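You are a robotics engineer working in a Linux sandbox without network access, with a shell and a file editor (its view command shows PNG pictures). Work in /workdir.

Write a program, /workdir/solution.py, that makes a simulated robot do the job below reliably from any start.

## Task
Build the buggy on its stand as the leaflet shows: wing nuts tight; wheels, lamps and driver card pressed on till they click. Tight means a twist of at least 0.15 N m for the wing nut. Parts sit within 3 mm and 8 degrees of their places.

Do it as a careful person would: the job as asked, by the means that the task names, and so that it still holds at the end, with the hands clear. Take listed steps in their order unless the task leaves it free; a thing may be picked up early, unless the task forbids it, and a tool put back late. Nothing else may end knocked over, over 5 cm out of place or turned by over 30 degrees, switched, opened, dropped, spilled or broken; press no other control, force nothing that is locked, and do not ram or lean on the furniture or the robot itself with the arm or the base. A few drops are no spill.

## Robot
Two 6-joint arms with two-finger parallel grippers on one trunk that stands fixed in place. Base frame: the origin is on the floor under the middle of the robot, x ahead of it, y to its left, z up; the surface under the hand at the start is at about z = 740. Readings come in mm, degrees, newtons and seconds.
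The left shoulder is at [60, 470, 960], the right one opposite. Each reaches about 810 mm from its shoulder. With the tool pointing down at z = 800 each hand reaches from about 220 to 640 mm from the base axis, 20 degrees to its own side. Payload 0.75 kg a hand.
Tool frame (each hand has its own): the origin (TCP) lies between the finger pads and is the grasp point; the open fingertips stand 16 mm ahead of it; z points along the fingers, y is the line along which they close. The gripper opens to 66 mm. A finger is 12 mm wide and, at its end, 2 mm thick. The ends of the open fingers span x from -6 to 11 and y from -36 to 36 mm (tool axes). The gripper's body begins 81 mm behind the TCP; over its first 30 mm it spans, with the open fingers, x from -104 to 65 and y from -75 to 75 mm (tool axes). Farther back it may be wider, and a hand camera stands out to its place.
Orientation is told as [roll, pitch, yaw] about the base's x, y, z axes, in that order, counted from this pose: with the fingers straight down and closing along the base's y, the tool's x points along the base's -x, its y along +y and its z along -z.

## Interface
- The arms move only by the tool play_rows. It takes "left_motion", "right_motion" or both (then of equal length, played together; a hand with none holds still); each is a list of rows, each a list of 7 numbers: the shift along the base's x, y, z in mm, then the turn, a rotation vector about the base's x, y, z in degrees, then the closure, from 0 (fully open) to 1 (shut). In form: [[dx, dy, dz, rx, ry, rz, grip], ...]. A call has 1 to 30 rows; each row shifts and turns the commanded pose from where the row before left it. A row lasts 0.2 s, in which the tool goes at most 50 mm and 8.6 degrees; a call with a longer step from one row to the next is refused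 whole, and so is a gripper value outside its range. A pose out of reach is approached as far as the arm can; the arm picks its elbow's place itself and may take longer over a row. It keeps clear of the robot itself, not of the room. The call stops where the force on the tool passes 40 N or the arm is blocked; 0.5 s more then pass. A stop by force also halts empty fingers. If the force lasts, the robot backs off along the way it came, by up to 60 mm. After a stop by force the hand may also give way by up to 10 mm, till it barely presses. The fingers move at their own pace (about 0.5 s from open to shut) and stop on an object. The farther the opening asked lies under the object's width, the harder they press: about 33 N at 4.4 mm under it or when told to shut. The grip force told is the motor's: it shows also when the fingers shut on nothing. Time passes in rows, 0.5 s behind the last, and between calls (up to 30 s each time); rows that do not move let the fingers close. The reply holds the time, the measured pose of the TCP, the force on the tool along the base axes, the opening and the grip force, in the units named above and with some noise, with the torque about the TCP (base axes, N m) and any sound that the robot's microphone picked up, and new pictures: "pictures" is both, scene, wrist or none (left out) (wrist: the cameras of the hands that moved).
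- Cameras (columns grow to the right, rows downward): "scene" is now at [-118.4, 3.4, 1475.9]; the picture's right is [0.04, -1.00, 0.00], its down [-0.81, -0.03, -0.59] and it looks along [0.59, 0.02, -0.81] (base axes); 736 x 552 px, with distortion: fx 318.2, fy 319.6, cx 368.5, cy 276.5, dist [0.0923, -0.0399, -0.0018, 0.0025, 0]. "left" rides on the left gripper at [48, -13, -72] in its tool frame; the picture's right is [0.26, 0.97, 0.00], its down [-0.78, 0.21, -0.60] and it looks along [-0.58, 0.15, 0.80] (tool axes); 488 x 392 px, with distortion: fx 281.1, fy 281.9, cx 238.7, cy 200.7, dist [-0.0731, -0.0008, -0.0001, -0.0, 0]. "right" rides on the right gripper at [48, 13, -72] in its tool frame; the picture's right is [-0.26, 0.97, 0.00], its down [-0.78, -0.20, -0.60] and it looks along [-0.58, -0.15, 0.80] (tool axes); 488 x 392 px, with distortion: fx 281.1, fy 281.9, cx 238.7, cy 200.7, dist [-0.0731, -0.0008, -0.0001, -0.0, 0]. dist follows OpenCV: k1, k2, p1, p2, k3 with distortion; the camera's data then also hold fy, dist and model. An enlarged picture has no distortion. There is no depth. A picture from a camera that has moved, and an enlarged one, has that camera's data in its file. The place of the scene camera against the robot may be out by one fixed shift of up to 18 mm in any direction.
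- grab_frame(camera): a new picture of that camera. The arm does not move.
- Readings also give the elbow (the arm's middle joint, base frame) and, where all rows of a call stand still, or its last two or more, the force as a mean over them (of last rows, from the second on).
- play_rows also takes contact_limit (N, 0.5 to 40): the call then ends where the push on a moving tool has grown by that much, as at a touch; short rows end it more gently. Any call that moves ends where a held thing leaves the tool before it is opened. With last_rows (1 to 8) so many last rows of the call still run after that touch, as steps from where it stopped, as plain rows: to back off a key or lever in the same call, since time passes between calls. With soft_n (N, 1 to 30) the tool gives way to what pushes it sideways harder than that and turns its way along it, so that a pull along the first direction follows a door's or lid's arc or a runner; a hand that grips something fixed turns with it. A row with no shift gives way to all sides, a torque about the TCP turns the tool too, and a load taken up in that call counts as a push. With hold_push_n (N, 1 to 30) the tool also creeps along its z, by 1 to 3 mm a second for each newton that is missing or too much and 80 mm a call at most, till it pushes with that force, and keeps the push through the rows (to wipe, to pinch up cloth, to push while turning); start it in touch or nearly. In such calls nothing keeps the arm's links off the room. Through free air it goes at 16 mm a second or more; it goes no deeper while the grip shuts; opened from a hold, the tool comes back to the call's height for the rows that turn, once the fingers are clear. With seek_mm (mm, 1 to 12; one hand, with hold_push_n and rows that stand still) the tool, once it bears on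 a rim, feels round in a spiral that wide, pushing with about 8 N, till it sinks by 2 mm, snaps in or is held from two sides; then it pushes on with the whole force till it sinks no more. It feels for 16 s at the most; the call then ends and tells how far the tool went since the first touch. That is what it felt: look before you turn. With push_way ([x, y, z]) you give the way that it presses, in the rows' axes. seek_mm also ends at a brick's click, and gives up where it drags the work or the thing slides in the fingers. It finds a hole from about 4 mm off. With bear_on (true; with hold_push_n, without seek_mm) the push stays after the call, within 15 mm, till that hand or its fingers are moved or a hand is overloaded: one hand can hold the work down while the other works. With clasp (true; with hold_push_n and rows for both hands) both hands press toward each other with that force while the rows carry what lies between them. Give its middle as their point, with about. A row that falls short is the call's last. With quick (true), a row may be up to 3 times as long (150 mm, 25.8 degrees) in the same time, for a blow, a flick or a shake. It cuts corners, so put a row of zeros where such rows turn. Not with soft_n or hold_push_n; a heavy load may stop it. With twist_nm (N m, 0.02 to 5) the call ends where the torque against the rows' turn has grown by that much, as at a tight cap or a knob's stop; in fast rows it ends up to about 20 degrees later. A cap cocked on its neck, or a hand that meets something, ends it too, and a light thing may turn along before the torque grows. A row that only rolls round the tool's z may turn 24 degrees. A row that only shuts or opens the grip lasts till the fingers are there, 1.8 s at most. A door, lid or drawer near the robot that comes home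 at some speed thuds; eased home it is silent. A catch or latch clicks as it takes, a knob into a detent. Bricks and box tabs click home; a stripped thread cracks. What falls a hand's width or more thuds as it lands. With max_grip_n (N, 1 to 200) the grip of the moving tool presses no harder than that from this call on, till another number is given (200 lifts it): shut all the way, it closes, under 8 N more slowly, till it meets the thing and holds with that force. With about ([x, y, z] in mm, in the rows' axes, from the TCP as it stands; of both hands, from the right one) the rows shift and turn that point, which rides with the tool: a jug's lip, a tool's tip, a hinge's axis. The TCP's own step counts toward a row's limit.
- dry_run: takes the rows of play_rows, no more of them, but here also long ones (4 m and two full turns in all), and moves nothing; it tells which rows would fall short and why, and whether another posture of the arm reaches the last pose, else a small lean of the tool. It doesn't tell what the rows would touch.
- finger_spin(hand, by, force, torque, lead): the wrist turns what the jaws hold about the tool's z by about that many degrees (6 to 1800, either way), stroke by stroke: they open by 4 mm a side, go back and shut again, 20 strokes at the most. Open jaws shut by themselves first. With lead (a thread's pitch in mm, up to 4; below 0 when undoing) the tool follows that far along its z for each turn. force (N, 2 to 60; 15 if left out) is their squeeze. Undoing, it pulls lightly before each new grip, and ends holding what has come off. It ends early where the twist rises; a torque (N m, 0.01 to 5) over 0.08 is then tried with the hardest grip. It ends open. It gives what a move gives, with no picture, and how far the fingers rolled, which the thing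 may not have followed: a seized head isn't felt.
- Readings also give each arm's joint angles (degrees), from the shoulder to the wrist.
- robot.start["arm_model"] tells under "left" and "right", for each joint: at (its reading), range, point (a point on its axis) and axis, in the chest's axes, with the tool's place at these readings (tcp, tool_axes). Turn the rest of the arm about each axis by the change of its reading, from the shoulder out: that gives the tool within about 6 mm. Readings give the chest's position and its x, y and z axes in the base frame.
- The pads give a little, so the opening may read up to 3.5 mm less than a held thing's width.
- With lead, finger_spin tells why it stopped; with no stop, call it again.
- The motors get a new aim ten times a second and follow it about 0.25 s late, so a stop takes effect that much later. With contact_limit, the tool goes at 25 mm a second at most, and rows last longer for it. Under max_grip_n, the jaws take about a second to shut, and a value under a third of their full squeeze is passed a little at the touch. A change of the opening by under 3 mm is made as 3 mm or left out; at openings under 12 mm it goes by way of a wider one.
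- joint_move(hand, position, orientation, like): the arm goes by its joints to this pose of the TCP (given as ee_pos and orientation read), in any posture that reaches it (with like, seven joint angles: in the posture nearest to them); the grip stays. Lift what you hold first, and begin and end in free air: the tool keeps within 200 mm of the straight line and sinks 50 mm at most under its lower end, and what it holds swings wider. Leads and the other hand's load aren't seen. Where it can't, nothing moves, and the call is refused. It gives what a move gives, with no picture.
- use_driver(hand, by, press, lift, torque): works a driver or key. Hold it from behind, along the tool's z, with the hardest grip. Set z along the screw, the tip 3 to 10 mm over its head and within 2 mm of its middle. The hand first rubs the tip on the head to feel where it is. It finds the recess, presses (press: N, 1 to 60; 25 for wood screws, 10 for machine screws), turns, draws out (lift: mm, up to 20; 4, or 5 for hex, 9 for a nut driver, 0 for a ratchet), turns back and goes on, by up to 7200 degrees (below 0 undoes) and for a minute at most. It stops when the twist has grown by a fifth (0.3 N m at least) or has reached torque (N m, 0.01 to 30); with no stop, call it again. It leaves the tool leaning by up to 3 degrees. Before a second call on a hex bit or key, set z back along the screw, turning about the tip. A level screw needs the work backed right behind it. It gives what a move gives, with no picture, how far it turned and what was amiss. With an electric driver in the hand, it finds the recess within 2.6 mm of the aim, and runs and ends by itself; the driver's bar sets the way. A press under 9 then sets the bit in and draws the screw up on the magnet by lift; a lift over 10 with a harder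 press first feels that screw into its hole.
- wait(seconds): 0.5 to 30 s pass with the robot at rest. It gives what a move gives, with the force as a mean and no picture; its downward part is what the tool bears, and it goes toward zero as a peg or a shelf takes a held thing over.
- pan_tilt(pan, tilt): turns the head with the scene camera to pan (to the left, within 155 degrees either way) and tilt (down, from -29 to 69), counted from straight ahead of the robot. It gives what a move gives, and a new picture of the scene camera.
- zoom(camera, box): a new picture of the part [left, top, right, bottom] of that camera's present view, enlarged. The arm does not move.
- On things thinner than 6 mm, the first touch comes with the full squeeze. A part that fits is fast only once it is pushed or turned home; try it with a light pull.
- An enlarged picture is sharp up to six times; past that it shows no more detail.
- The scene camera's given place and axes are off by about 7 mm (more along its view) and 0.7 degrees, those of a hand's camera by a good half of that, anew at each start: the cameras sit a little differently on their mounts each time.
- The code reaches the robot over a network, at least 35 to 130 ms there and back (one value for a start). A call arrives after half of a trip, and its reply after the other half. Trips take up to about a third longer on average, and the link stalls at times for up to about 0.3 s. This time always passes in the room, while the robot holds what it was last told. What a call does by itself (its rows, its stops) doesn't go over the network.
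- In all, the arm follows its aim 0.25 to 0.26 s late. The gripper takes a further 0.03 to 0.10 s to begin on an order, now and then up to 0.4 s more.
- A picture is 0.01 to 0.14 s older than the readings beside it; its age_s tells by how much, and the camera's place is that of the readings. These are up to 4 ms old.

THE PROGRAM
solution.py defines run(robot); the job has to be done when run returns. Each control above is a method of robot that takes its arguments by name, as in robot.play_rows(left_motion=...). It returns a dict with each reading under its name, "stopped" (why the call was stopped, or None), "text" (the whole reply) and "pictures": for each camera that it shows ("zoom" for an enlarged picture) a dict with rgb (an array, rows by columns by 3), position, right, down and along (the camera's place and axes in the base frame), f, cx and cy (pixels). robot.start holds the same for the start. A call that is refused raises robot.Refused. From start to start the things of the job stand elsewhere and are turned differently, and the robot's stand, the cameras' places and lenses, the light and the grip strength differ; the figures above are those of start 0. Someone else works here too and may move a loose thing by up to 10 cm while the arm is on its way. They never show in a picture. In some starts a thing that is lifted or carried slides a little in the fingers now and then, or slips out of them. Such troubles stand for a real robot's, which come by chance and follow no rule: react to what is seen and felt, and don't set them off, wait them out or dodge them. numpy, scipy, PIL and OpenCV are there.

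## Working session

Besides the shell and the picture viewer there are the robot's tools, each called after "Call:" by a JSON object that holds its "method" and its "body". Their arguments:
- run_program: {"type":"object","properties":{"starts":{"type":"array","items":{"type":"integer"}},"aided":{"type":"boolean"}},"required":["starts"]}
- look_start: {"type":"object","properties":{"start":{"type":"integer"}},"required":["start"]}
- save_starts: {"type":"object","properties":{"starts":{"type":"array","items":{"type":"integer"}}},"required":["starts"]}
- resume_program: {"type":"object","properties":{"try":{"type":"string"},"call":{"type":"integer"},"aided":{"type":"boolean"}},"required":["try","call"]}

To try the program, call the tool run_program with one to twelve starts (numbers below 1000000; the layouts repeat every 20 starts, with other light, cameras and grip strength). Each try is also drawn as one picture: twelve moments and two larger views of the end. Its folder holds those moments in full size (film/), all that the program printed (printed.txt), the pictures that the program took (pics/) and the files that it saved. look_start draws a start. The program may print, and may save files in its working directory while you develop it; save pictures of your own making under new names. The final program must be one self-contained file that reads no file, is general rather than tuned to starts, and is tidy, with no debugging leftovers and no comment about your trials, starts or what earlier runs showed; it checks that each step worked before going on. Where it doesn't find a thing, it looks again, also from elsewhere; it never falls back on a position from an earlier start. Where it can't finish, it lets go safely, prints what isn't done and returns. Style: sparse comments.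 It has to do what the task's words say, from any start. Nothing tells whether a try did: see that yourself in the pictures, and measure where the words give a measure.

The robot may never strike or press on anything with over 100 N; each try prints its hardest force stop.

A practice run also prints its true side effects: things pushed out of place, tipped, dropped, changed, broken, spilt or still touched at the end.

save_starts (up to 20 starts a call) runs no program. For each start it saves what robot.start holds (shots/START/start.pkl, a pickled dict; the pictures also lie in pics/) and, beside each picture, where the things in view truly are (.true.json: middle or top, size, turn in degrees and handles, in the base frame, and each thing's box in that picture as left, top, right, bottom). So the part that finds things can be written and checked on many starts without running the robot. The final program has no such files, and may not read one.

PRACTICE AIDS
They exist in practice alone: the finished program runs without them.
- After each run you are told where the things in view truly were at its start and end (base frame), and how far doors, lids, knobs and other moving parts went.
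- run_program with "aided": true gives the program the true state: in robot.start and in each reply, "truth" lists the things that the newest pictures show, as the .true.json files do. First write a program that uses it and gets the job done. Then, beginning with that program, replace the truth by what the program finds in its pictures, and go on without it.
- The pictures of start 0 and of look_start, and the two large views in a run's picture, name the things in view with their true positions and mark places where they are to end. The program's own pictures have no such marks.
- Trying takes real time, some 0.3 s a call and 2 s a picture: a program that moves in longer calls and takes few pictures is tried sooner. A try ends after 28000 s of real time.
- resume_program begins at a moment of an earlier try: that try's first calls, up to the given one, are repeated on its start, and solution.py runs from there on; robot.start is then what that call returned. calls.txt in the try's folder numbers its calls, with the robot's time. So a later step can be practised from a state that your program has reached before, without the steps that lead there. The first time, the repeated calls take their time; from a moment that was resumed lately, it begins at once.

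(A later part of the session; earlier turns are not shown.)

```bash
cd /workdir && cat src/60_plan.py src/75_cell.py
```

```text
# ---------------------------------------------------------------- planning

# What stands round the board: the leaflet, the cloth and the wall; and the robot's own trunk, in the base frame.
ROOM = Shape([box(200, 400, -290, 290, TABLE_Z, 320, WHITE), box(130, 400, -650, -450, TABLE_Z, 50, TEAL),
              box(-400, 500, 670, 800, TABLE_Z, 800, WHITE)])
TRUNK = Shape([box(-300, 180, -650, 650, 700, 835, DARK)] + [rod((60, 470 * s), 85, 835, 1000, DARK) for s in BOTH])
REGRASP = 5.0
# The share of the usual margins that is still asked for once a part is in the hand.
HELD = 0.3


class Grasps:
    """All the ways to pinch a kind of part: tool poses in the part's frame, widths and costs."""
    made = {}

    def __init__(self, kind):
        poses, widths, costs = [], [], []
        for point, axis, width, past in kind.pinches:
            first = unit(np.cross(axis, X if abs(axis[2]) > 0.9 else Z))
            for y in (axis, -axis):
                for R in turns(axis, 7.5):
                    R = np.array([np.cross(y, R @ first), y, R @ first]).T
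                    G = pose(point - R @ (TIP - Z * past), R)
                    if clearance(apply(G, hand_points(width + 1)), [(kind.shape, np.eye(4))], HAND_SLACK * 0.3) > 0:
                        aside = norm(point - kind.shape.solids[0].centre) / kind.shape.radius
                        poses.append(G)
                        widths.append(width)
                        end_on = 0 if kind.axis is None else (R[:, 2] @ kind.axis) ** 2 + 4 * (axis @ kind.axis) ** 2
                        flimsy = 1.5 * (3 - past) if kind is MAST else 4.0 * (np.abs(axis).max() < 0.99)
                        costs.append(2 * aside ** 2 + end_on + flimsy)
        self.G, self.width, self.cost = np.array(poses), np.array(widths), np.array(costs)

    @classmethod
    def of(cls, kind):
        if kind not in cls.made:
            cls.made[kind] = cls(kind)
        return cls.made[kind]


def strain(arm, T, spare=1.0):
    """How awkward these tool poses are for an arm: infinite where it cannot take them with so much to spare."""
    q, d = inverse(arm.side, arm.board @ T)
    sight = -(T[..., 2, :3] @ unit(TIP - LENS))
    cost = (np.maximum(d - 545, 0) / 24) ** 2 + (np.maximum(0.8 - sight, 0) / 0.2) ** 2 + 1.5 * (1 + T[..., 2, 2])
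    cost += (np.maximum(25 - q[..., 4], 0) / 8) ** 2 + (np.maximum(abs(q[..., 5]) - 110, 0) / 50) ** 2
    return np.where(within(q, d, np.multiply.outer(spare, vec(6, 2.5, 4, 20, 6, 17)), 603 - 6 * spare), cost, np.inf)


def off_ground(T, floor):
    """Whether the fingertips and the palm's corners stay over a flat."""
    corners = np.r_[PALM.points, [(x, y, 16) for x in (-1, 9) for y in (-5, 5)]]
    return (T[..., 2, :3] @ corners.T + T[..., 2, 3:]).min(-1) > floor


class Stance:
    """A tool pose at a part, with the opening and the way by which the empty fingers come or go."""

    def __init__(self, T, opening, back, room):
        self.T, self.opening, self.back = T, opening, back
        self.cost = 0.35 * (4 - room) ** 1.5 + 2 * max(0, 1.6 - room)
        self.room = room  #dev


def stance(arm, T, width, own, things, way=None, travel=8.0, spare=1.0):
    """The roomiest stance at tool pose T, or None. The part, held, moves `travel` against `way` from there."""
    def room(U, opening, against):
        return clearance(apply(U, hand_points(opening)), against, HAND_SLACK * spare, 4)

    carried = shifted(T, -travel * (-Z if way is None else way))
    least = min(room(T, width + 5, things), 4 if way is None else room(carried, width + 1, things))
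    if least < 0.7 * spare or not np.isfinite(strain(arm, carried, spare)):
        return None
    for opening in (min(width + 16, WIDE), min(width + 10, WIDE), width + 5):
        if opening > width + 5 and room(T, opening, things) < least - 0.7:
            continue
        for back in (Z, unit(Z - T[:3, 2]), -T[:3, 2]):
            if all(room(shifted(T, back * d), opening, things * (d > 0) + own) > spare for d in (0, 7, 16, 30)):
                return Stance(T, opening, back, least)
    return None


class Leg:
    """One carry: the arm takes the part as at `take` and leaves it at the pose `to` as at `leave`."""

    def __init__(self, arm, width, take, leave, to, last, cost):
        self.arm, self.width, self.take, self.leave, self.to, self.last, self.cost = arm, width, take, leave, to, last, cost


def free_spots(kind, things):
    """Poses in which a part can be set down on the mat."""
    spots = [vec(x, y, 0) for x, ys in ((-133, (0, 60, 130, 210, 300)), (-60, (95, 180, 280, 370)), (20, (110, 190, 270)))
             for y in {s * y for y in ys for s in BOTH}]
    found = []
    for rest, R in enumerate(kind.rests[:kind.steady]):
        upright = [S for S in kind.twins if R[2, :3] @ S[:3, :3] @ R[2, :3] > 0.99]
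        outline = apply(R, kind.outline)
        outline = outline[outline[:, 2] < outline[:, 2].min() + 12] * (1, 1, 0) + Z * 6
        for at in spots:
            roomy = clearance((at + Z * 6)[None], things, 0, 99) > kind.shape.radius + 12
            for yaw in np.arange(0, 360 / len(upright), 15):
                P = apply(pose(at, about_z(yaw)), outline)
                if (np.abs(P[:, :2]) < MAT - 3).all() and (roomy or clearance(P, things) > 5.9):
                    found.append(lying(kind, rest, at, yaw))
    return np.array(found).reshape(-1, 4, 4)


class Planner:
    """Finds the easiest way to bring a part from `start` to one of the goals, by regrasps if need be.

    An entry is one grasp by one arm at one place. Node 0 is the start, node 1 the goals, the others are spots on the mat.
    With `held`, a grasp and its width, the part is in the first arm's hand.
    """
    SKEWS = [(0, 0)] + [(tilt, twist) for tilt in (0, 8, -8, 16, -16) for twist in (0, 12, -12, 24, -24) if tilt or twist]

    def __init__(self, kind, arms, things, held=None, shun=lambda arm, T, node: 0, spare=1.0):
        self.kind, self.arms, self.things, self.held, self.shun = kind, arms, things, held, shun
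        table = Grasps.of(kind)
        self.G, self.width, self.extra, self.spare = table.G, table.width, table.cost, np.full(len(table.G), spare)
        if held:
            self.G, self.width = np.r_[self.G, [held[0]]], np.r_[self.width, held[1]]
            self.extra, self.spare = np.r_[self.extra, 0], np.r_[self.spare, HELD]
        self.places, self.rows, self.seen = [], [], {}

    def grasps(self, k, skew):
        """A hand may come askew to a light part, which turns as the fingers shut."""
        tilt, twist = self.SKEWS[skew]
        G = self.G[k] @ motion(vec(0, 0, 0, tilt, 0, twist), TIP)
        G[..., :3, 3] -= G[..., :3, 2] * self.width[k][..., None] / 2 * abs(tilt) * RAD
        return G

    def add(self, poses, nodes, floor, skew=0):
        twins, count = self.kind.twins, len(self.G)
        poses, nodes = np.repeat(poses, len(twins), 0) @ np.tile(twins, (len(poses), 1, 1)), np.repeat(nodes, len(twins))
        levels, group = np.unique(poses[:, 2].round(3), axis=0, return_inverse=True)
        G, (tilt, twist) = self.grasps(np.arange(count), skew), self.SKEWS[skew]
        for j in range(len(levels)):
            i = np.nonzero(group.ravel() == j)[0]
            k = np.nonzero(off_ground(poses[i[0]] @ G, floor))[0]
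            for a, arm in enumerate(self.arms):
                cost = strain(arm, poses[i, None] @ G[k], self.spare[k]) + self.extra[k] / 2
                cost += (skew > 0) + (tilt / 8) ** 2 + 0.7 * (twist / 12) ** 2
                cost += np.select([nodes[i, None] > 1, nodes[i, None] > 0], [REGRASP / 2, 1.5 * (1 + G[k, :3, 2] @ poses[i[0], 2, :3])])
                ii, kk = np.nonzero(np.isfinite(cost) & ~(bool(self.held and a) & (k == count - 1)))
                self.rows.append(np.c_[len(self.places) + i[ii], nodes[i[ii]], a * count + k[kk], cost[ii, kk], ii * 0 + skew])
        self.places.extend(poses)

    def check(self, row):
        place, node, (a, k) = self.places[int(row[0])], int(row[1]), divmod(int(row[2]), len(self.G))
        T = place @ self.grasps(k, int(row[4]))
        key = (a, node, self.spare[k], *T[:3].round(1).ravel())
        if key not in self.seen:
            entry = self.entry if node == 1 else (None, 8)
            self.seen[key] = stance(self.arms[a], T, self.width[k], [(self.kind.shape, place)], self.things, *entry, self.spare[k])
        return self.seen[key]

    def solve(self, best):
        """The first leg of the best chain of entries, unless `best` is better. Stances are checked as they come up."""
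        E = np.concatenate(self.rows)
        node, key, cost = E[:, 1].astype(int), E[:, 2].astype(int), E[:, 3].copy()
        checked = (node == 0) & bool(self.held)
        for turn in range(400):
            path, total = cheapest(node, key, cost)
            todo = [i for i in path if not checked[i]]
            if not path or best and total >= best.cost:
                break
            if not todo:
                a, k = divmod(key[path[0]], len(self.G))
                leg = Leg(self.arms[a], self.width[k], None if self.held else self.check(E[path[0]]), self.check(E[path[1]]),
                          self.places[int(E[path[1], 0])], len(path) == 2, total)
                leg.skew = inv(self.G[k]) @ self.grasps(k, int(E[path[0], 4]))
                leg.info = [(self.arms[key[i] // len(self.G)].name[0], round(cost[i], 1), E[i]) for i in path], self.places, self.G  #dev
                return leg
            near = [0.02 * turn if node[i] < 2 else 1e-6 for i in todo]
            alike = [np.nonzero((node == node[i]) & ~checked & (abs(cost - cost[i]) < 1e-6 + d))[0] for i, d in zip(todo, near)]
            for i in np.unique(np.concatenate(alike)):
                s, checked[i] = self.check(E[i]), True
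                cost[i] += np.inf if s is None else s.cost + self.shun(self.arms[key[i] // len(self.G)], s.T, node[i])
        return best

    def plan(self, start, goals, way=-Z, travel=0.0):
        self.entry = way, travel + 3
        self.add(np.array(goals), np.ones(len(goals)), 0)
        if self.held:
            self.rows.append(np.array([[0, 0, len(self.G) - 1, 0, 0]]))
        else:
            self.add(start[None], np.zeros(1), TABLE_Z)
        best = self.solve(None)
        if best is None or best.cost > REGRASP + 3:
            spots = free_spots(self.kind, self.things)
            self.add(spots, np.arange(len(spots)) + 2, 1.0)
            best = self.solve(best)
        if not self.held and (best is None or best.take.cost + float(strain(best.arm, best.take.T)) > 5):
            for skew in range(1, len(self.SKEWS)):
                self.add(start[None], np.zeros(1), TABLE_Z, skew)
            best = self.solve(best)
        return best


def cheapest(node, key, cost):
    """The cheapest chain of entries from node 0 to node 1; entries with the same key are joined by a carry."""
    value = np.full(max(node.max(initial=0), 1) + 1, np.inf)
    value[1] = 0
    for _ in range(3 if len(value) > 2 else 1):
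        onward = np.full(key.max(initial=0) + 1, np.inf)
        landing = np.where(node > 0, cost + value[node], np.inf)
        np.minimum.at(onward, key, landing)
        leaving = cost + onward[key]
        value[:] = np.inf
        np.minimum.at(value, node, leaving)
        value[1] = 0
    path, at = [], 0
    while at != 1 and np.isfinite(value[0]) and len(path) < 6:
        i = np.where(node == at, leaving, np.inf).argmin()
        j = np.where(key == key[i], landing, np.inf).argmin()
        path, at = path + [i, j], node[j]
    return path, value[0]
# ---------------------------------------------------------------- the workplace

KINDS = [MOTOR, WHEEL, BAR, CARD, LAMP, MAST, BATTERY, BUMPER, NUT]


class Part:
    def __init__(self, kind, T):
        self.kind, self.T, self.seat = kind, T, None

    @property
    def centre(self):
        return apply(self.T, self.kind.shape.centre)


class Cell:
    """The robot, and what is known of the things before it."""

    def __init__(self, robot):
        self.robot, self.bearings, self.chassis = robot, None, ON_STAND
        self.parts, self.seats, self.clicks = [], make_seats(), 0
        self.failures, self.ghosts, self.landmark = [], [], None
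        self.arms = [Arm(self, 'left', 1), Arm(self, 'right', -1)]
        for arm in self.arms:
            arm.hear(robot.start)
            arm.calibrate(robot.start['pictures'][arm.name])

    def call(self, name, **args):
        try:
            reply = getattr(self.robot, name)(**args)
        except self.robot.Refused as refusal:
            dev.count(None)  #dev
            raise Trouble(f'{name} was refused: {refusal}')
        dev.count(reply)  #dev
        self.clicks += any(word in str(reply.get('heard')) for word in ('snap', 'click'))
        if 'left_ee_pos' in reply:
            self.reply = reply  #dev
            for arm in self.arms:
                arm.hear(reply)
        return reply

    def other(self, arm):
        return self.arms[arm is self.arms[0]]

    def fixed(self):
        return [(BOARD, np.eye(4)), (CHASSIS, self.chassis)]

    def things(self, but=None):
        held = [but] + [arm.part for arm in self.arms]
        return self.fixed() + [(p.kind.shape, p.T) for p in self.parts if p not in held]

    def obstacles(self, but=None):
        return self.things(but) + [(ROOM, np.eye(4)), (TRUNK, inv(self.bearings.board()))]

    def loose(self, kind):
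        return [p for p in self.parts if p.kind is kind and not p.seat]

    def overview(self):
        """A sharp view of the whole board from the head, with both arms out of the way."""
        for arm in self.arms:
            if not arm.parked:
                arm.park()
        for pan, tilt in ((3, 48), (-8, 42), (12, 54)):
            pic = self.call('pan_tilt', pan=pan, tilt=tilt)['pictures']['scene']
            whole = View(pic)
            board = mat_pose(whole)
            if board is not None:
                break
        else:
            raise Trouble('the mat is not to be seen')
        uv = whole.project(apply(board, [(x, y, z) for x, z in ((-225, -9), (215, 90)) for y in (-560, 580)]))[0]
        lo, hi = np.maximum(uv.min(0), 0), np.minimum(uv.max(0), (whole.w, whole.h))
        size = vec(4 / 3, 1) * max(hi[1] - lo[1], (hi[0] - lo[0]) / 3.8)
        boxes = [np.r_[x, lo[1], x + size[0], min(lo[1] + size[1], whole.h)] for x in np.linspace(lo[0], hi[0] - size[0], 3)]
        view = mosaic([self.call('zoom', camera='scene', box=[int(n) for n in b])['pictures']['zoom'] for b in boxes])
        camera, view.T = view.T, inv(board) @ view.T
        for prior in (spread(6, (0.8, 0.8, 0.6)), spread(2, 0.3)):
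            view.T = inv(track([view], self.fixed(), [], vec(0, 0, 0), prior, 900).M) @ view.T
        self.notice(camera @ inv(view.T))
        return view

    def notice(self, board):
        """Takes in where the head sees the board, which may have slid since it last did."""
        if self.bearings is None:
            self.bearings = Bearings(board)
        elif norm(between(self.landmark[0], board) * (1, 1, 0, 0, 0, 4)) > 4:
            dev.note('BOARD SLID', between(self.landmark[0], board))  #dev
            self.bearings.shift(board @ inv(self.landmark[0]) @ self.landmark[1])
        self.landmark = board, self.bearings.board()

    def lacking(self, kind):
        return sum(s.kind is kind and not s.part for s in self.seats) - len(self.loose(kind))

    def survey(self):
        """Finds the loose parts anew."""
        view = self.overview()
        before, self.parts = self.parts, [p for p in self.parts if p.seat]
        finder = Finder(view, self.things(), vec(0, 0, 0), 750)
        for kind in KINDS:
            while self.lacking(kind):
                found = finder.find(kind, self.lacking(kind), [p for k, p in self.ghosts if k is kind])
                self.parts += [Part(kind, T) for T in found]
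                if not found:
                    break
        # A part that the head does not see may still lie where a hand saw it.
        for part in before:
            others = [p.centre for p in self.parts] + [p for kind, p in self.ghosts if kind is part.kind]
            if self.lacking(part.kind) and not part.seat and all(norm(part.centre - p) > 12 for p in others):
                self.parts.append(part)
        dev.note('survey', [(n, round(s, 2)) for n, s in getattr(finder, 'last', [])], 'LACKING', [k.name for k in KINDS if self.lacking(k)])  #dev
        dev.snap(view, self.things()[2:], self.fixed(), 'survey')  #dev

    def sweep(self):
        """Looks over the board with the hands' cameras for the parts that the head does not see."""
        for arm in self.arms[::-1]:
            for x, y in ((-150, 150), (-150, 390), (60, 440), (90, 220), (-20, 300), (120, 40)):
                point = vec(x, y * arm.side, 0)
                T = self.vantage(arm, point, 250)[0] if any(map(self.lacking, KINDS)) else None
                if T is not None:
                    arm.travel(T)
                    view = arm.look()
                    finder = Finder(view, self.things() + arm.body(), point, 190)
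                    for kind in filter(self.lacking, KINDS):
                        self.parts += [Part(kind, U) for U in finder.find(kind, self.lacking(kind), least=0.55)]
                    dev.note('sweep', point, [(n, round(s, 2)) for n, s in getattr(finder, 'last', [])])  #dev
                    dev.snap(view, self.things()[2:], self.fixed() + arm.body(), 'sweep')  #dev
        if any(map(self.lacking, KINDS)):
            self.ghosts = []

    def vantage(self, arm, point, far):
        """An easy tool pose from which the hand's camera sees a point at that distance, and its cost."""
        towards = point - inv(arm.board)[:3] @ vec(60, 470 * arm.side, 960, 1)
        bearing, sight = math.atan2(towards[1], towards[0]) / RAD, unit(TIP + Z * 25 - arm.mount[:3, 3])
        found = []
        for yaw in (bearing, bearing - 45, bearing + 45):
            for lean in (0, 15, 30, 45, 60):
                for roll in (0, 45, -45, 90, -90, 160):
                    R = about_z(yaw) @ about_y(-lean) @ DOWN @ about_z(roll)
                    T = pose(point - R @ (arm.mount[:3, 3] + sight * far), R)
                    found.append((float(strain(arm, T)) + norm(between(arm.tool, T)[3:]) / 150, len(found), T))
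        for cost, _, T in sorted(found):
            if np.isfinite(cost) and clearance(apply(T, hand_points(WIDE)), self.obstacles(), 0, 20) > 15:
                return T, cost
        return None, np.inf

    def orient(self, arm):
        """Lets an arm find its bearings by the chassis."""
        for far in (260, 200, 320):
            T = self.vantage(arm, apply(self.chassis, vec(-40, 0, 0)), far)[0]
            if T is not None:
                arm.travel(T)
                if arm.look().sure and arm.look().sure:
                    return
        raise Trouble(f'the {arm.name} hand does not see the chassis')
```

```bash
cd /workdir && cat src/70_arm.py
```

```text
# ---------------------------------------------------------------- the arms

class Trouble(Exception):
    """A step cannot go on as it was planned."""


class Bearings:
    """A Kalman filter for the board's pose and for what each arm's readings miss."""
    ARM = np.r_[1.2, 1.2, 1.5, 2.5, 2.5, 2.5, 3, 3, 4, 0.7, 0.7, 0.7, 0.5, 1.2, 0.4, 2, 2, 2]
    DRIFT = vec(0.5, 0.5, 0.5, 0.15, 0.15, 0.15)

    def __init__(self, board):
        self.start, self.x = board, np.zeros(54)
        self.P = np.diag(np.r_[10, 10, 6, 0.5, 0.5, 1, self.ARM, self.DRIFT, self.ARM, self.DRIFT] ** 2)

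    def own(self, side):
        return np.arange(24) + (6 if side > 0 else 30)

    def board(self, x=None):
        return motion((self.x if x is None else x)[:6], self.start[:3, 3]) @ self.start

    def tool(self, side, q, x=None):
        """The true tool pose on the board at these joint readings."""
        e = (self.x if x is None else x)[self.own(side)]
        upper, fore = math.sin((q[1] + CROOK) * RAD), math.sin((q[1] + q[2]) * RAD)
        sag = np.r_[0, e[12] * (upper + 0.6 * fore - 1), e[13] * (fore - 0.9), e[14] * forward(side, q)[1][2, 3:5] / RAD / HAND, 0]
        T = shifted(forward(side, q + e[:6] + sag)[0], e[15:18]) @ pose(e[6:9], rot(e[9:12]))
        return inv(self.board(x)) @ motion(e[18:], T[:3, 3]) @ T

    def drift(self, side, way):
        """Forgets the local part of an arm's error as its joints travel."""
        i, keep = self.own(side)[18:], math.exp(-way / 30)
        self.x[i] *= keep
        self.P[i] *= keep
        self.P[:, i] *= keep
        self.P[i, i] += (1 - keep ** 2) * self.DRIFT ** 2

    def jolt(self, shift):
        self.P[[0, 1, 5], [0, 1, 5]] += vec(shift, shift, shift / 5) ** 2

    def shift(self, board):
        self.x[:6] = between(self.start, board)
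        self.jolt(3)

    def doubt(self, side, q, about):
        """How the tool's pose about a point depends on the state, and its covariance."""
        T, H = self.tool(side, q), np.zeros((6, 54))
        for i in np.r_[:6, self.own(side)]:
            H[:, i] = between(T, self.tool(side, q, self.x + 0.01 * np.eye(54)[i]), about) / 0.01
        return H, H @ self.P @ H.T

    def learn(self, H, before, change, after):
        gain = self.P @ H.T @ np.linalg.inv(before)
        self.x += gain @ change
        self.P += gain @ (after - before) @ gain.T


class Play:
    """Each joint rests anywhere within its band round its aim less its lead; both are learnt as the arm moves."""
    SCATTER = vec(0.06, 0.14, 0.12, 0.05, 0.06, 0.1)

    def __init__(self, side):
        self.side, self.x = side, vec(0, 0, 0, 0, 0, 0, 0.31, 0.76, 0.45, 0.1, 0.1, 0.3)
        self.P = np.diag(vec(0.08, 0.25, 0.15, 0.08, 0.1, 0.1, 0.06, 0.15, 0.1, 0.04, 0.04, 0.08) ** 2)

    @property
    def band(self):
        return np.maximum(self.x[6:], 0.03)

    def lead(self, q):
        upper, fore = math.sin((q[1] + CROOK) * RAD), math.sin((q[1] + q[2]) * RAD)
        return self.x[:6] - vec(0, 0.83 * upper + 0.5 * fore, 0.52 * fore, 0, 0, 0)

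    def rest(self, q, aim):
        middle = aim - self.lead(q)
        return np.clip(q, middle - self.band, middle + self.band)

    def aims(self, q, aim, path):
        """The aims that lead the joints from q through a path."""
        found = []
        for goal in path:
            share = np.clip((goal - q) / self.SCATTER, -1, 1)
            aim = goal + (aim - q) * (1 - abs(share)) + self.lead(goal) * abs(share) + self.band * share
            q = self.rest(q, aim)
            found.append(aim)
        return found

    def learn(self, before, aims, after):
        q, way, gone, edge = before, np.zeros(6), np.zeros(6), aims[-1].copy()
        for aim in aims:
            step = self.rest(q, aim) - q
            moved = abs(step) > 1e-6
            gone = np.where(step * way < 0, 0, gone) + abs(step)
            q, way, edge = q + step, np.where(moved, np.sign(step), way), np.where(moved, aim, edge)
        self.P[:6, :6] += np.diag(self.SCATTER ** 2) * min(1.5, 0.03 + 0.04 * norm((after - before)[:5]))
        i = np.nonzero(gone > 2 * self.SCATTER)[0]
        H = np.c_[np.eye(6), np.diag(way)][i]
        # The arm's own solution for a pose is a little off in its turn.
        S = 0.18 * np.linalg.inv(forward(self.side, after)[1])[i, 3:]
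        C = np.linalg.inv(H @ self.P @ H.T + S @ S.T + np.diag(self.SCATTER[i] ** 2))
        miss = (edge - after - self.lead(after) - way * self.band)[i]
        gain = self.P @ H.T @ C / max(1, miss @ C @ miss / 20)
        self.x += gain @ miss
        self.P -= gain @ H @ self.P


def line(A, B, pace, turn=6.0):
    """Poses from A to B, in steps of no more than `pace` mm and `turn` degrees."""
    d = between(A, B)
    n = int(max(norm(d[:3]) / pace, norm(d[3:]) / turn)) + 1
    return [motion(d * (k + 1) / n, A[:3, 3]) @ A for k in range(n)]


class Arm:
    """One arm with its gripper and camera. Tool poses are true poses on the board unless they are readings or aims."""

    def __init__(self, cell, name, side):
        self.cell, self.name, self.side, self.play = cell, name, side, Play(side)
        self.aim = self.q = self.mount = self.part = self.grasp = self.braced = None
        self.closure, self.width, self.synced, self.parked = 0.0, 0.0, False, False

    def hear(self, reply):
        angles = Rotation.from_euler('xyz', reply[self.name + '_orientation'], degrees=True)
        self.read = pose(reply[self.name + '_ee_pos'], angles.as_matrix() @ DOWN)
        q = inverse(self.side, self.read)[0]
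        if self.q is not None and self.cell.bearings:
            self.cell.bearings.drift(self.side, norm((q - self.q) * (1, 1, 1, 1, 1, 0.3)))
        self.q, self.opening = q, reply[self.name + '_grip_width']
        self.force, self.moment = vec(*reply[self.name + '_contact_force']), vec(*reply[self.name + '_moment'])

    @property
    def board(self):
        return self.cell.bearings.board()

    @property
    def tool(self):
        return self.cell.bearings.tool(self.side, self.q)

    @property
    def load(self):
        """The pose of the part in the hand."""
        return self.tool @ inv(self.grasp)

    def joints(self, T):
        """The joint readings at which the tool is at T."""
        read = self.board @ T
        for _ in range(3):
            q = inverse(self.side, read)[0]
            read = forward(self.side, q)[0] @ inv(self.cell.bearings.tool(self.side, q)) @ T
        return inverse(self.side, read)[0]

    def body(self, T=None):
        """The hand, and what it holds, as things."""
        T = self.tool if T is None else T
        held = [(self.part.kind.shape, T @ inv(self.grasp))] if self.part else []
        return finger_things(T, max(self.opening, self.width if self.part else 0)) + held

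    def send(self, aims, free=True, turn=8.4, **options):
        """Plays rows through these aims. Returns the reason for a stop, if there was one."""
        poses = [self.aim]
        for T in aims:
            poses += line(poses[-1], T, 48, turn)
        for k in range(0, len(poses) - 1, 30):
            piece, before = poses[k:k + 31], self.q
            rows = [[*map(float, between(A, B)), self.closure] for A, B in zip(piece, piece[1:])]
            reply = self.cell.call('play_rows', pictures='none', **{self.name + '_motion': rows}, **options)
            self.aim, self.parked = piece[-1], False
            dev.move(self, before, piece, free, options)  #dev
            if reply['stopped']:
                self.aim, self.synced = self.read, False
            if self.part and self.opening < self.width - 5.5:
                part, self.part = self.part, None
                part.T = settle(part.kind, self.load, self.cell.things(part))[0]
                raise Trouble(f'the {part.kind.name} slipped out of the fingers')
            if reply['stopped']:
                return reply['stopped']
            if free:
                self.play.learn(before, list(inverse(self.side, np.array(piece[1:]))[0]), self.q)
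        return None

    def follow(self, path, **options):
        aims = self.play.aims(self.q, inverse(self.side, self.aim)[0], path)
        return self.send([forward(self.side, np.clip(q, *LIMITS.T - vec(2, -2)[:, None]))[0] for q in aims], **options)

    def sync(self):
        """Gives the arm a known aim, near where it stands."""
        if not self.synced:
            self.aim = forward(self.side, self.q + self.play.lead(self.q))[0]
            angles = Rotation.from_matrix(self.aim[:3, :3] @ DOWN).as_euler('xyz', degrees=True)
            self.cell.call('joint_move', hand=self.name, position=self.aim[:3, 3].tolist(), orientation=angles.tolist())
            self.synced = True

    def glide(self, *goals, pace=12.0, **options):
        """Goes straight through these poses."""
        poses = [self.tool]
        for T in goals:
            poses += line(poses[-1], T, pace)
        return self.follow([self.joints(T) for T in poses[1:]], **options)

    def steps(self, corners):
        path = []
        for a, b in zip(corners, corners[1:]):
            d = forward(self.side, (a + b) / 2)[1] @ (b - a)
            n = math.ceil(max(norm(d[:3]) / 40, norm(d[3:]) / 7.2, 1e-6))
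            path += [a + (b - a) * (k + 1) / n for k in range(n)]
        return path

    def route(self, goal, things):
        """Joint readings from here to a goal, as high over the things as need be."""
        points = hand_points(max(self.opening, WIDE * (1 - self.closure)))[::2]
        if self.part:
            points = np.r_[points, apply(inv(self.grasp), self.part.kind.outline)]

        def room(q):
            return clearance(apply(self.cell.bearings.tool(self.side, q), points), things, 0, 22)

        best, first, last = None, room(self.q), room(goal)
        for lift in (0, 4, 8, 13, 19, 26):
            up = vec(0, -lift, 0, 0, lift, 0)
            path = self.steps([self.q, np.clip(self.q + up, *LIMITS.T), np.clip(goal + up, *LIMITS.T), goal])
            gone = np.cumsum([norm((forward(self.side, b)[1] @ (b - a)) * (1, 1, 1, 2, 2, 2)) for a, b in zip([self.q] + path, path)])
            want = np.minimum(21, np.minimum(first - 1 + 0.2 * gone, last - 1 + 0.2 * (gone[-1] - gone)))
            short = max(w - room(q) for w, q in zip(want, path))
            if best is None or short < best[0] - 1:
                best = short, path
            if short <= 0:
                break
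        return best[1]

    def travel(self, T):
        """Goes to a pose in free air, clear of everything on the way."""
        other = self.cell.other(self)
        if not other.parked and not other.part and other.braced is None:
            other.park()
        self.go(self.joints(T))

    def go(self, goal):
        self.sync()
        other = self.cell.other(self)
        if self.cell.bearings:
            path = self.route(goal, self.cell.obstacles() + other.body() + [(PALM, other.tool)])
        else:
            path = self.steps([self.q, goal])
        before = ([self.q] + path)[-2]
        stopped = self.follow(path[:-1] + [before + (goal - before) * k for k in (0.6, 0.9, 1)])
        if stopped:
            raise Trouble(f'the {self.name} arm was stopped: {stopped}')

    def park(self):
        self.go(inverse(self.side, pose((330, 490 * self.side, 1030), DOWN))[0])
        self.parked = True

    def slant(self, at, way, side=1):
        """A way to come to a point, near `way`, on which none of the three big joints stands still or turns back."""
        out = unit((at - apply(inv(self.board), vec(60, 470 * self.side, 960))) * (1, 1, 0))
        axes = np.array([-Z, out, side * np.cross(Z, out)])
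        shares = axes @ way
        slant = np.where(abs(shares) < 0.4, 0.4, shares) @ axes
        return slant / (slant @ way)

    def onward(self, shift, slant):
        """The nearest to a shift that the arm can make with no big joint turning back from its way along the slant."""
        B = self.tool[:3, :3] @ self.read[:3, :3].T @ np.linalg.inv(np.linalg.inv(forward(self.side, self.q)[1])[:3, :3])
        B = B * np.sign(np.linalg.solve(B, slant))
        return B @ nnls(B, shift)[0]

    def creep(self, *shifts, **options):
        """Shifts the aim without turning it, which the arm follows best."""
        R = self.read[:3, :3] @ self.tool[:3, :3].T
        return self.send([shifted(self.aim, R @ d) for d in shifts], **options)

    def roll(self, degrees):
        count = int(abs(degrees) / 22) + 1
        return self.send([self.aim @ pose(R=about_z(degrees * (k + 1) / count)) for k in range(count)], False, 24)

    def push(self, force, at):
        """Winds the soft joints up so that the hand, which touches something, pushes with that force at a point."""
        if self.braced is None:
            self.braced = inverse(self.side, self.aim)[0]
        R = self.read[:3, :3] @ self.tool[:3, :3].T
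        force, lever = R @ force, R @ (at - self.tool[:3, 3])
        J = forward(self.side, self.q)[1]
        torques = (J[:3].T @ force / RAD + J[3:].T @ np.cross(lever, force)) / 1000
        return self.send([forward(self.side, self.braced + torques / STIFFNESS)[0]], free=False)

    def relax(self):
        if self.braced is not None:
            aim, self.braced = forward(self.side, self.braced)[0], None
            if self.synced:
                self.send([aim], free=False)

    def rise(self, height=70.0):
        """Lifts the hand straight up out of the things."""
        self.relax()
        short = height - apply(self.tool, TIP)[2]
        if short > 0:
            self.glide(shifted(self.tool, Z * short), pace=8)

    def settle(self, T, back, tolerance=1.1):
        """Brings the fingertips, which have come in against `back`, to their place at T."""
        for _ in range(4):
            off = apply(T, TIP) - apply(self.tool, TIP)
            if norm(off) < tolerance:
                return
            if norm(np.cross(off, back)) < 0.7 * tolerance and off @ back < 0:
                self.creep(-back * norm(off))
            else:
                self.glide(T)

    def grip(self, opening):
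        self.closure = float(np.clip(1 - opening / WIDE, 0, 1))
        parked = self.parked
        self.send([self.aim], free=False)
        self.parked = parked

    def picture(self):
        pic = self.cell.call('zoom', camera=self.name, box=[0, 0, *self.frame])['pictures']['zoom']
        return View(pic, self.tool @ self.mount)

    def calibrate(self, pic):
        """Finds where the camera sits on the hand, from the fingers in its picture."""
        self.frame = pic['rgb'].shape[1::-1]
        self.mount = inv(self.read) @ camera_pose(pic)
        view, fingers = View(pic, self.mount), finger_things(np.eye(4), self.opening)
        fit = track([view], fingers, [], self.mount[:3, 3], spread(4, 0.6))
        dev.note('mount', self.name, between(np.eye(4), fit.M, self.mount[:3, 3]), fit.quality)  #dev
        if fit.quality > 0.5:
            self.mount = inv(fit.M) @ self.mount

    def look(self):
        """Takes a picture, and learns from the board in it where the hand is."""
        cell, bearings = self.cell, self.cell.bearings
        view = self.picture()
        bearings.drift(self.side, 1.5)
        about = view.T[:3, 3].copy()
        calm, rng, best = bearings.P.copy(), np.random.default_rng(0), None
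        for trial, jolt in enumerate((0, 0, 0, 3, 3, 8, 8, 0, 0, 8)):
            bearings.P = calm.copy()
            bearings.jolt(jolt)
            H, doubt = bearings.doubt(self.side, self.q, about)
            fit = track([view], cell.fixed(), cell.things()[2:] + self.body(), about, np.linalg.cholesky(doubt),
                        z=rng.normal(size=6) * (trial > 0))
            if best is None or fit.quality > best[0].quality + 0.05:
                best = fit, H, doubt, bearings.P
            if fit.quality > 0.45 or fit.points < 40:
                break
        fit, H, doubt, P = best
        dev.note('look', self.name, -between(np.eye(4), fit.M, about), np.sqrt(np.diag(doubt)), fit.quality, fit.points, trial)  #dev
        view.sure = fit.quality > 0.33 and fit.points >= 40
        bearings.P = P if view.sure else calm
        if view.sure:
            bearings.learn(H, doubt, between(view.T, inv(fit.M) @ view.T), fit.cov)
            view.T = self.tool @ self.mount
        return view
```

```bash
cd /workdir && cat src/80_skills.py src/82_screw.py
```

```text
# ---------------------------------------------------------------- taking and leaving parts

def follow_part(cell, arm, view, part, shift, turn, search=0):
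    """Refines the pose of a part that lies free, and looks for it as far round as `search`. Returns whether it is seen."""
    kind, around = part.kind, cell.things(part)

    def refine(T, shift, turn, handicap):
        prior = leeway(kind, settle(kind, T, around)[1], shift, turn)
        fit = track([view], [(kind.shape, T)], around + arm.body(), apply(T, kind.shape.centre), prior, 300)
        dev.note('part', kind.name, between(part.T, fit.M @ T), fit.quality, fit.points, handicap)  #dev
        return (fit.quality - handicap) * (fit.points > 20), fit.M @ T

    fits = [refine(part.T, shift, turn, 0)]
    if search and fits[0][0] < 0.8:
        finder = Finder(view, around + arm.body(), part.centre, search)
        fits += [refine(T, 1, 3, 0.03 if norm(between(part.T, T)[:3]) < 25 else 0.1) for T in finder.find(kind, 1)]
    quality, T = max(fits, key=lambda f: f[0])
    dev.snap(view, [(kind.shape, T)], around + arm.body(), 'part')  #dev
    if quality > 0.4:
        part.T = T
    return quality > 0.4


def inspect(cell, arms, part):
    """Looks for a part from a little way off."""
    (T, _), arm = min(((cell.vantage(arm, part.centre, 220), arm) for arm in arms), key=lambda v: v[0][1])
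    if T is not None:
        arm.travel(T)
        if follow_part(cell, arm, arm.look(), part, 3, 8, 150):
            return
    cell.ghosts.append((part.kind, part.centre))
    raise Trouble(f'the {part.kind.name} is not where it was')


def regain(cell, arm, part):
    """Finds a part that should lie before the hand."""
    if not follow_part(cell, arm, arm.look(), part, 3, 8, 120):
        inspect(cell, [arm], part)


def follow_load(cell, arm, view, shift=1.0, turn=3.0):
    """Refines the pose of the part in the hand. Returns whether it is seen there."""
    kind, tool, best = arm.part.kind, arm.tool, None
    for scale in (1, 4):
        prior = spread(vec(1, 0.3 / scale, 1) * shift * scale, vec(0.3, 1, 0.3) * turn * scale, tool[:3, :3])
        fit = track([view], [(kind.shape, arm.load)], cell.things() + arm.body()[:2], apply(tool, TIP), prior, 300)
        dev.note('load', between(np.eye(4), inv(tool) @ fit.M @ tool, TIP), fit.quality, fit.points)  #dev
        if best is None or fit.quality > best.quality + 0.08:
            best = fit
        if best.quality > 0.55:
            break
    if best.quality > 0.4 and best.points > 20:
        arm.grasp = inv(best.M @ arm.load) @ tool
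        return True
    return False


def follow_chassis(cell, arm, view):
    """The chassis has a little play on its stand. Returns its pose as this view shows it."""
    fitted = [p for p in cell.parts if p.seat]
    movers = [(CHASSIS, cell.chassis)] + [(p.kind.shape, p.T) for p in fitted if p.kind in (MOTOR, BAR)]
    around = [(shape, T) for shape, T in cell.things() if not any(T is U for _, U in movers)] + arm.body()
    fit = track([view], movers, around, ON_STAND[:3, 3], spread((0.5, 0.5, 0.25), (0.15, 0.15, 0.7)), 600)
    dev.note('chassis', between(ON_STAND, fit.M @ cell.chassis), fit.quality, fit.points)  #dev
    if fit.quality < 0.3:
        return cell.chassis
    seen = fit.M @ cell.chassis
    play = vec(0.6, 0.6, 0, 0, 0, 1.8)
    kept = motion(np.clip(between(ON_STAND, seen), -play, play), ON_STAND[:3, 3]) @ ON_STAND
    for part in fitted:
        part.T = kept @ inv(cell.chassis) @ part.T
    cell.chassis = kept
    return seen


def goals_of(cell, seat):
    goal = shifted(cell.chassis @ seat.T, -seat.way * seat.drop)
    return [goal @ pose(R=R) for R in turns(Z, 15, 180 if seat.kind is NUT else 1)]


def make_plan(cell, part, seat, arm=None, near=None):
    def shun(arm, T, node):
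        cost = sum(6 for a, U in cell.failures if a is arm and norm(between(T, U) * (1, 1, 1, 0.3, 0.3, 0.3)) < 8)
        return cost + (0 if near is None or node else min(1.5, norm(between(near, T)) / 15))

    arms = [arm, cell.other(arm)] if arm else cell.arms
    for spare in (1.0, HELD):
        planner = Planner(part.kind, arms, cell.obstacles(part), arm and (arm.grasp, arm.width), shun, spare)
        leg = planner.plan(part.T, goals_of(cell, seat), seat.way, seat.travel - seat.drop)
        if leg:
            return leg
    return None


def pick(cell, part, seat, leg):
    """Takes a part in the way that suits its seat. Returns the leg that it has begun."""
    for _ in range(5):
        if leg is None:
            break
        arm, take, grasp = leg.arm, leg.take, inv(part.T) @ leg.take.T
        dev.note('leg', seat.name, arm.name, leg.cost, leg.last, 'lean', angle(take.T[:3, 2], -Z), 'open', take.opening, take.back)  #dev
        arm.closure = 1 - take.opening / WIDE
        over = shifted(take.T, take.back * 28 + Z * 8)
        if norm(between(arm.tool, over)) > 12:
            arm.travel(over)
        regain(cell, arm, part)
        if norm(between(arm.tool, over)) > 40 and norm(between(grasp, inv(part.T) @ take.T)) < 10:
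            # The part is there, but hidden from a hand that comes this way.
            cell.failures.append((arm, take.T))
        leg = make_plan(cell, part, seat, near=take.T)
        if leg and leg.arm is arm and norm(between(take.T, leg.take.T)) < 14 and norm(between(arm.tool, over)) < 40:
            pinch(cell, arm, part, leg)
            return leg
    raise Trouble(f'there is no way to take the {part.kind.name}')


def pinch(cell, arm, part, leg):
    take, grasp = leg.take, inv(part.T) @ leg.take.T
    arm.closure = 1 - take.opening / WIDE
    arm.glide(shifted(take.T, take.back * 22), shifted(take.T, take.back * 9))
    if not follow_part(cell, arm, arm.look(), part, 1.2, 3):
        cell.failures.append((arm, take.T))
        raise Trouble(f'the {part.kind.name} is not where it was')
    T = part.T @ grasp
    arm.glide(shifted(T, take.back * 1.5), pace=4)
    arm.settle(T, take.back)
    dev.note('pinch off', between(T, arm.tool))  #dev
    off = apply(inv(T), apply(arm.tool, TIP)) - TIP
    arm.grip(0)
    dev.note('width', arm.opening, leg.width)  #dev
    if not leg.width - 4.5 < arm.opening < leg.width + 2.5:
        arm.grip(take.opening)
        arm.glide(shifted(arm.tool, take.back * 30))
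        cell.failures.append((arm, take.T))
        raise Trouble(f'the {part.kind.name} was not caught')
    arm.part, arm.width, arm.grasp = part, leg.width, grasp @ pose(off * (1, 0, 1)) @ inv(leg.skew)
    arm.glide(shifted(arm.tool, Z * 30), pace=8)
    view = arm.look()
    follow_load(cell, arm, view, 1.5, 4)
    dev.snap(view, arm.body()[2:], cell.things() + arm.body()[:2], 'held')  #dev


def let_go(arm, stance):
    arm.part = None
    arm.grip(stance.opening)
    arm.glide(shifted(arm.tool, stance.back * 8), shifted(arm.tool, stance.back * 30), pace=8)


def set_down(cell, arm, to, stance):
    part = arm.part
    arm.travel(shifted(to, Z * 22) @ arm.grasp)
    follow_load(cell, arm, arm.look())
    arm.glide(shifted(to, Z * 6) @ arm.grasp, shifted(to, Z * -0.5) @ arm.grasp, pace=5)
    part.T = settle(part.kind, arm.load, cell.things(part))[0]
    let_go(arm, stance)
    regain(cell, arm, part)


def put_aside(cell, arm):
    """Lays the part in the hand on a free spot, or else back where it was taken."""
    part, things = arm.part, cell.obstacles(arm.part)
    leg = Planner(part.kind, [arm], things, (arm.grasp, arm.width)).plan(part.T, free_spots(part.kind, things))
    if leg:
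        return set_down(cell, arm, leg.to, leg.leave)
    return set_down(cell, arm, part.T, Stance(None, min(arm.width + 10, WIDE), Z, 0))
# ---------------------------------------------------------------- wing nuts

class Spanner:
    """Turns a wing nut with the fingers as an open fork, which leans no more than the arm's reach demands."""
    GAP, END, SLACK, SWING, TWIST, PITCH = 16.0, 160.0, 42.0, 25.0, 0.32, 0.75

    def __init__(self, cell, seat):
        self.cell, self.seat, self.nut, self.idle = cell, seat, seat.part, []
        for self.lean in range(55):
            for self.arm in cell.arms:
                towards = self.nut.T[:3, 3] - apply(inv(self.arm.board), vec(60, 470 * self.arm.side, 960))
                self.R = about_z(math.atan2(towards[1], towards[0]) / RAD) @ about_y(-self.lean) @ DOWN
                if inverse(self.arm.side, self.arm.board @ self.at(90, 0, self.SWING))[1] < 594:
                    return
        raise Trouble(f'the {seat.name} is out of reach')

    @property
    def height(self):
        return self.nut.T[2, 3] - (self.cell.chassis @ self.seat.T)[2, 3]

    @property
    def rolled(self):
        x = self.R.T @ self.arm.tool[:3, 0]
        return math.atan2(x[1], x[0]) / RAD

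    @property
    def twist(self):
        """The wrist's torque, with its friction."""
        return float(-self.arm.moment @ self.arm.read[:3, 2])

    def at(self, roll, lift=0.0, swing=0.0):
        R = about_z(-swing) @ self.R @ about_z(roll)
        up = max(np.clip(self.height, 0, 6) + 4, 1.5 + 10.3 * math.sin(self.lean * RAD))
        return pose((self.cell.chassis @ self.seat.T)[:3, 3] + Z * (up + lift) - R @ TIP, R)

    def wings(self, swing=0.0):
        """The least roll at which the fork lies along the wings."""
        u = (about_z(-swing) @ self.R).T @ self.nut.T[:3, 0]
        return (math.atan2(u[1], u[0]) / RAD + self.END) % 180 - self.END

    def measure(self):
        cell, arm, nut = self.cell, self.arm, self.nut
        view, fits = arm.look(), []
        stud = (follow_chassis(cell, arm, view) @ self.seat.T)[:2, 3]
        for turn in (0, 30, -30, 60, -60, 90):
            T = pose((*stud, nut.T[2, 3]), about_z(turn + math.atan2(nut.T[1, 0], nut.T[0, 0]) / RAD))
            fit = track([view], [(NUT.shape, T)], cell.things(nut) + arm.body(), T[:3, 3], spread((0.7, 0.7, 1.5), (1.5, 1.5, 12)), 300)
            fits.append((fit.quality, turn, fit.M @ T))
            if fit.quality > 0.62:
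                break
        quality, turn, T = max(fits)
        dev.note('nut', (inv(cell.chassis) @ T)[:3, 3], 'turned', between(nut.T, T)[5], 'tilt', angle(T[:3, 2], Z), quality, len(fits))  #dev
        dev.snap(view, [(NUT.shape, T)], cell.things(nut) + arm.body(), 'nut')  #dev
        if quality < 0.45:
            raise Trouble(f'the {self.seat.name} is not seen on its stud')
        # The turns that it has made tell its height better than one picture does.
        nut.T = pose((*T[:2, 3], nut.T[2, 3] + np.clip(0.3 * (T[2, 3] - nut.T[2, 3]), -0.4, 0.25)), T[:3, :3])

    def engage(self, roll, swing, lifts):
        if abs(roll - self.rolled) > 25:
            self.arm.roll(roll - self.rolled)
        self.arm.glide(*[self.at(roll, h, swing) for h in lifts], pace=6)

    def release(self, roll, swing, turned, loaded):
        """Lifts the fork off the nut, makes it ready for the next stroke and looks at the nut."""
        arm = self.arm
        if loaded:
            arm.grip(self.GAP + 5)
        arm.follow([arm.joints(self.at(roll - 7 * k, h, swing)) for k, h in enumerate((0, 1, 5, 11, 17), 1)], free=False)
        turned = max(0, turned - self.SLACK)
        self.nut.T = self.nut.T @ pose(-Z * self.PITCH * turned / 360, about_z(-turned))
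        arm.closure = 1 - self.GAP / WIDE
        arm.sync()
        arm.roll(self.wings() - self.rolled)
        self.measure()

    def stroke(self):
        """Runs the nut down as far as the wrist goes. Returns whether it has begun to bear."""
        arm, start, near = self.arm, self.wings(), self.height < 2.2
        self.engage(start, 0, (15, 5, 0))
        rolls = np.linspace(start, self.END, int((self.END - start) / (6 if near else 7.7)) + 2)[1:]
        path = [arm.joints(self.at(roll, (start - roll) / 150)) for roll in rolls]
        stopped = arm.follow(path, free=False, twist_nm=0.12)
        dev.note('rolled', start, self.rolled, 'off', between(self.at(self.rolled), arm.tool)[:3], 'w', arm.opening, 'twist', self.twist)  #dev
        if not stopped and not near:
            self.idle.append(self.twist)
        self.release(self.rolled, 0, self.rolled - start, stopped or arm.opening > self.GAP + 0.6)
        return bool(stopped)

    def clinch(self):
        """Swings the hand about the stud, bearing down so that the chassis keeps on its stand. Returns the twist."""
        arm, start = self.arm, self.wings(-self.SWING)
        roll = start + self.SLACK - 15
        self.engage(roll, -self.SWING, (15, 8))
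        arm.settle(self.at(roll, 6, -self.SWING), Z)
        arm.creep(-Z * 4.5)
        idle = np.median(self.idle + [self.twist])
        for swing in np.linspace(-self.SWING, self.SWING, 7)[1:]:
            arm.glide(self.at(roll, (-swing - self.SWING) / 12, swing), free=False)
            twist = self.twist - idle
            dev.note('swing', swing, 'twist', twist, 'idle', idle, 'off', between(self.at(roll, 0, swing), arm.tool), 'F', arm.force, 'w', arm.opening)  #dev
            if twist > self.TWIST:
                break
        self.release(roll, swing, roll - start + swing + self.SWING, True)
        return twist

    def tighten(self):
        arm, bearing = self.arm, False
        arm.closure = 1 - self.GAP / WIDE
        arm.travel(self.at(self.wings(), 22))
        self.measure()
        for _ in range(36):
            twist = self.clinch() if bearing else 0
            if twist > self.TWIST and self.height < 3:
                dev.note('TIGHT', twist, self.height)  #dev
                return
            bearing = 0.12 < twist <= self.TWIST or self.stroke()
        raise Trouble(f'the {self.seat.name} does not come tight')
```

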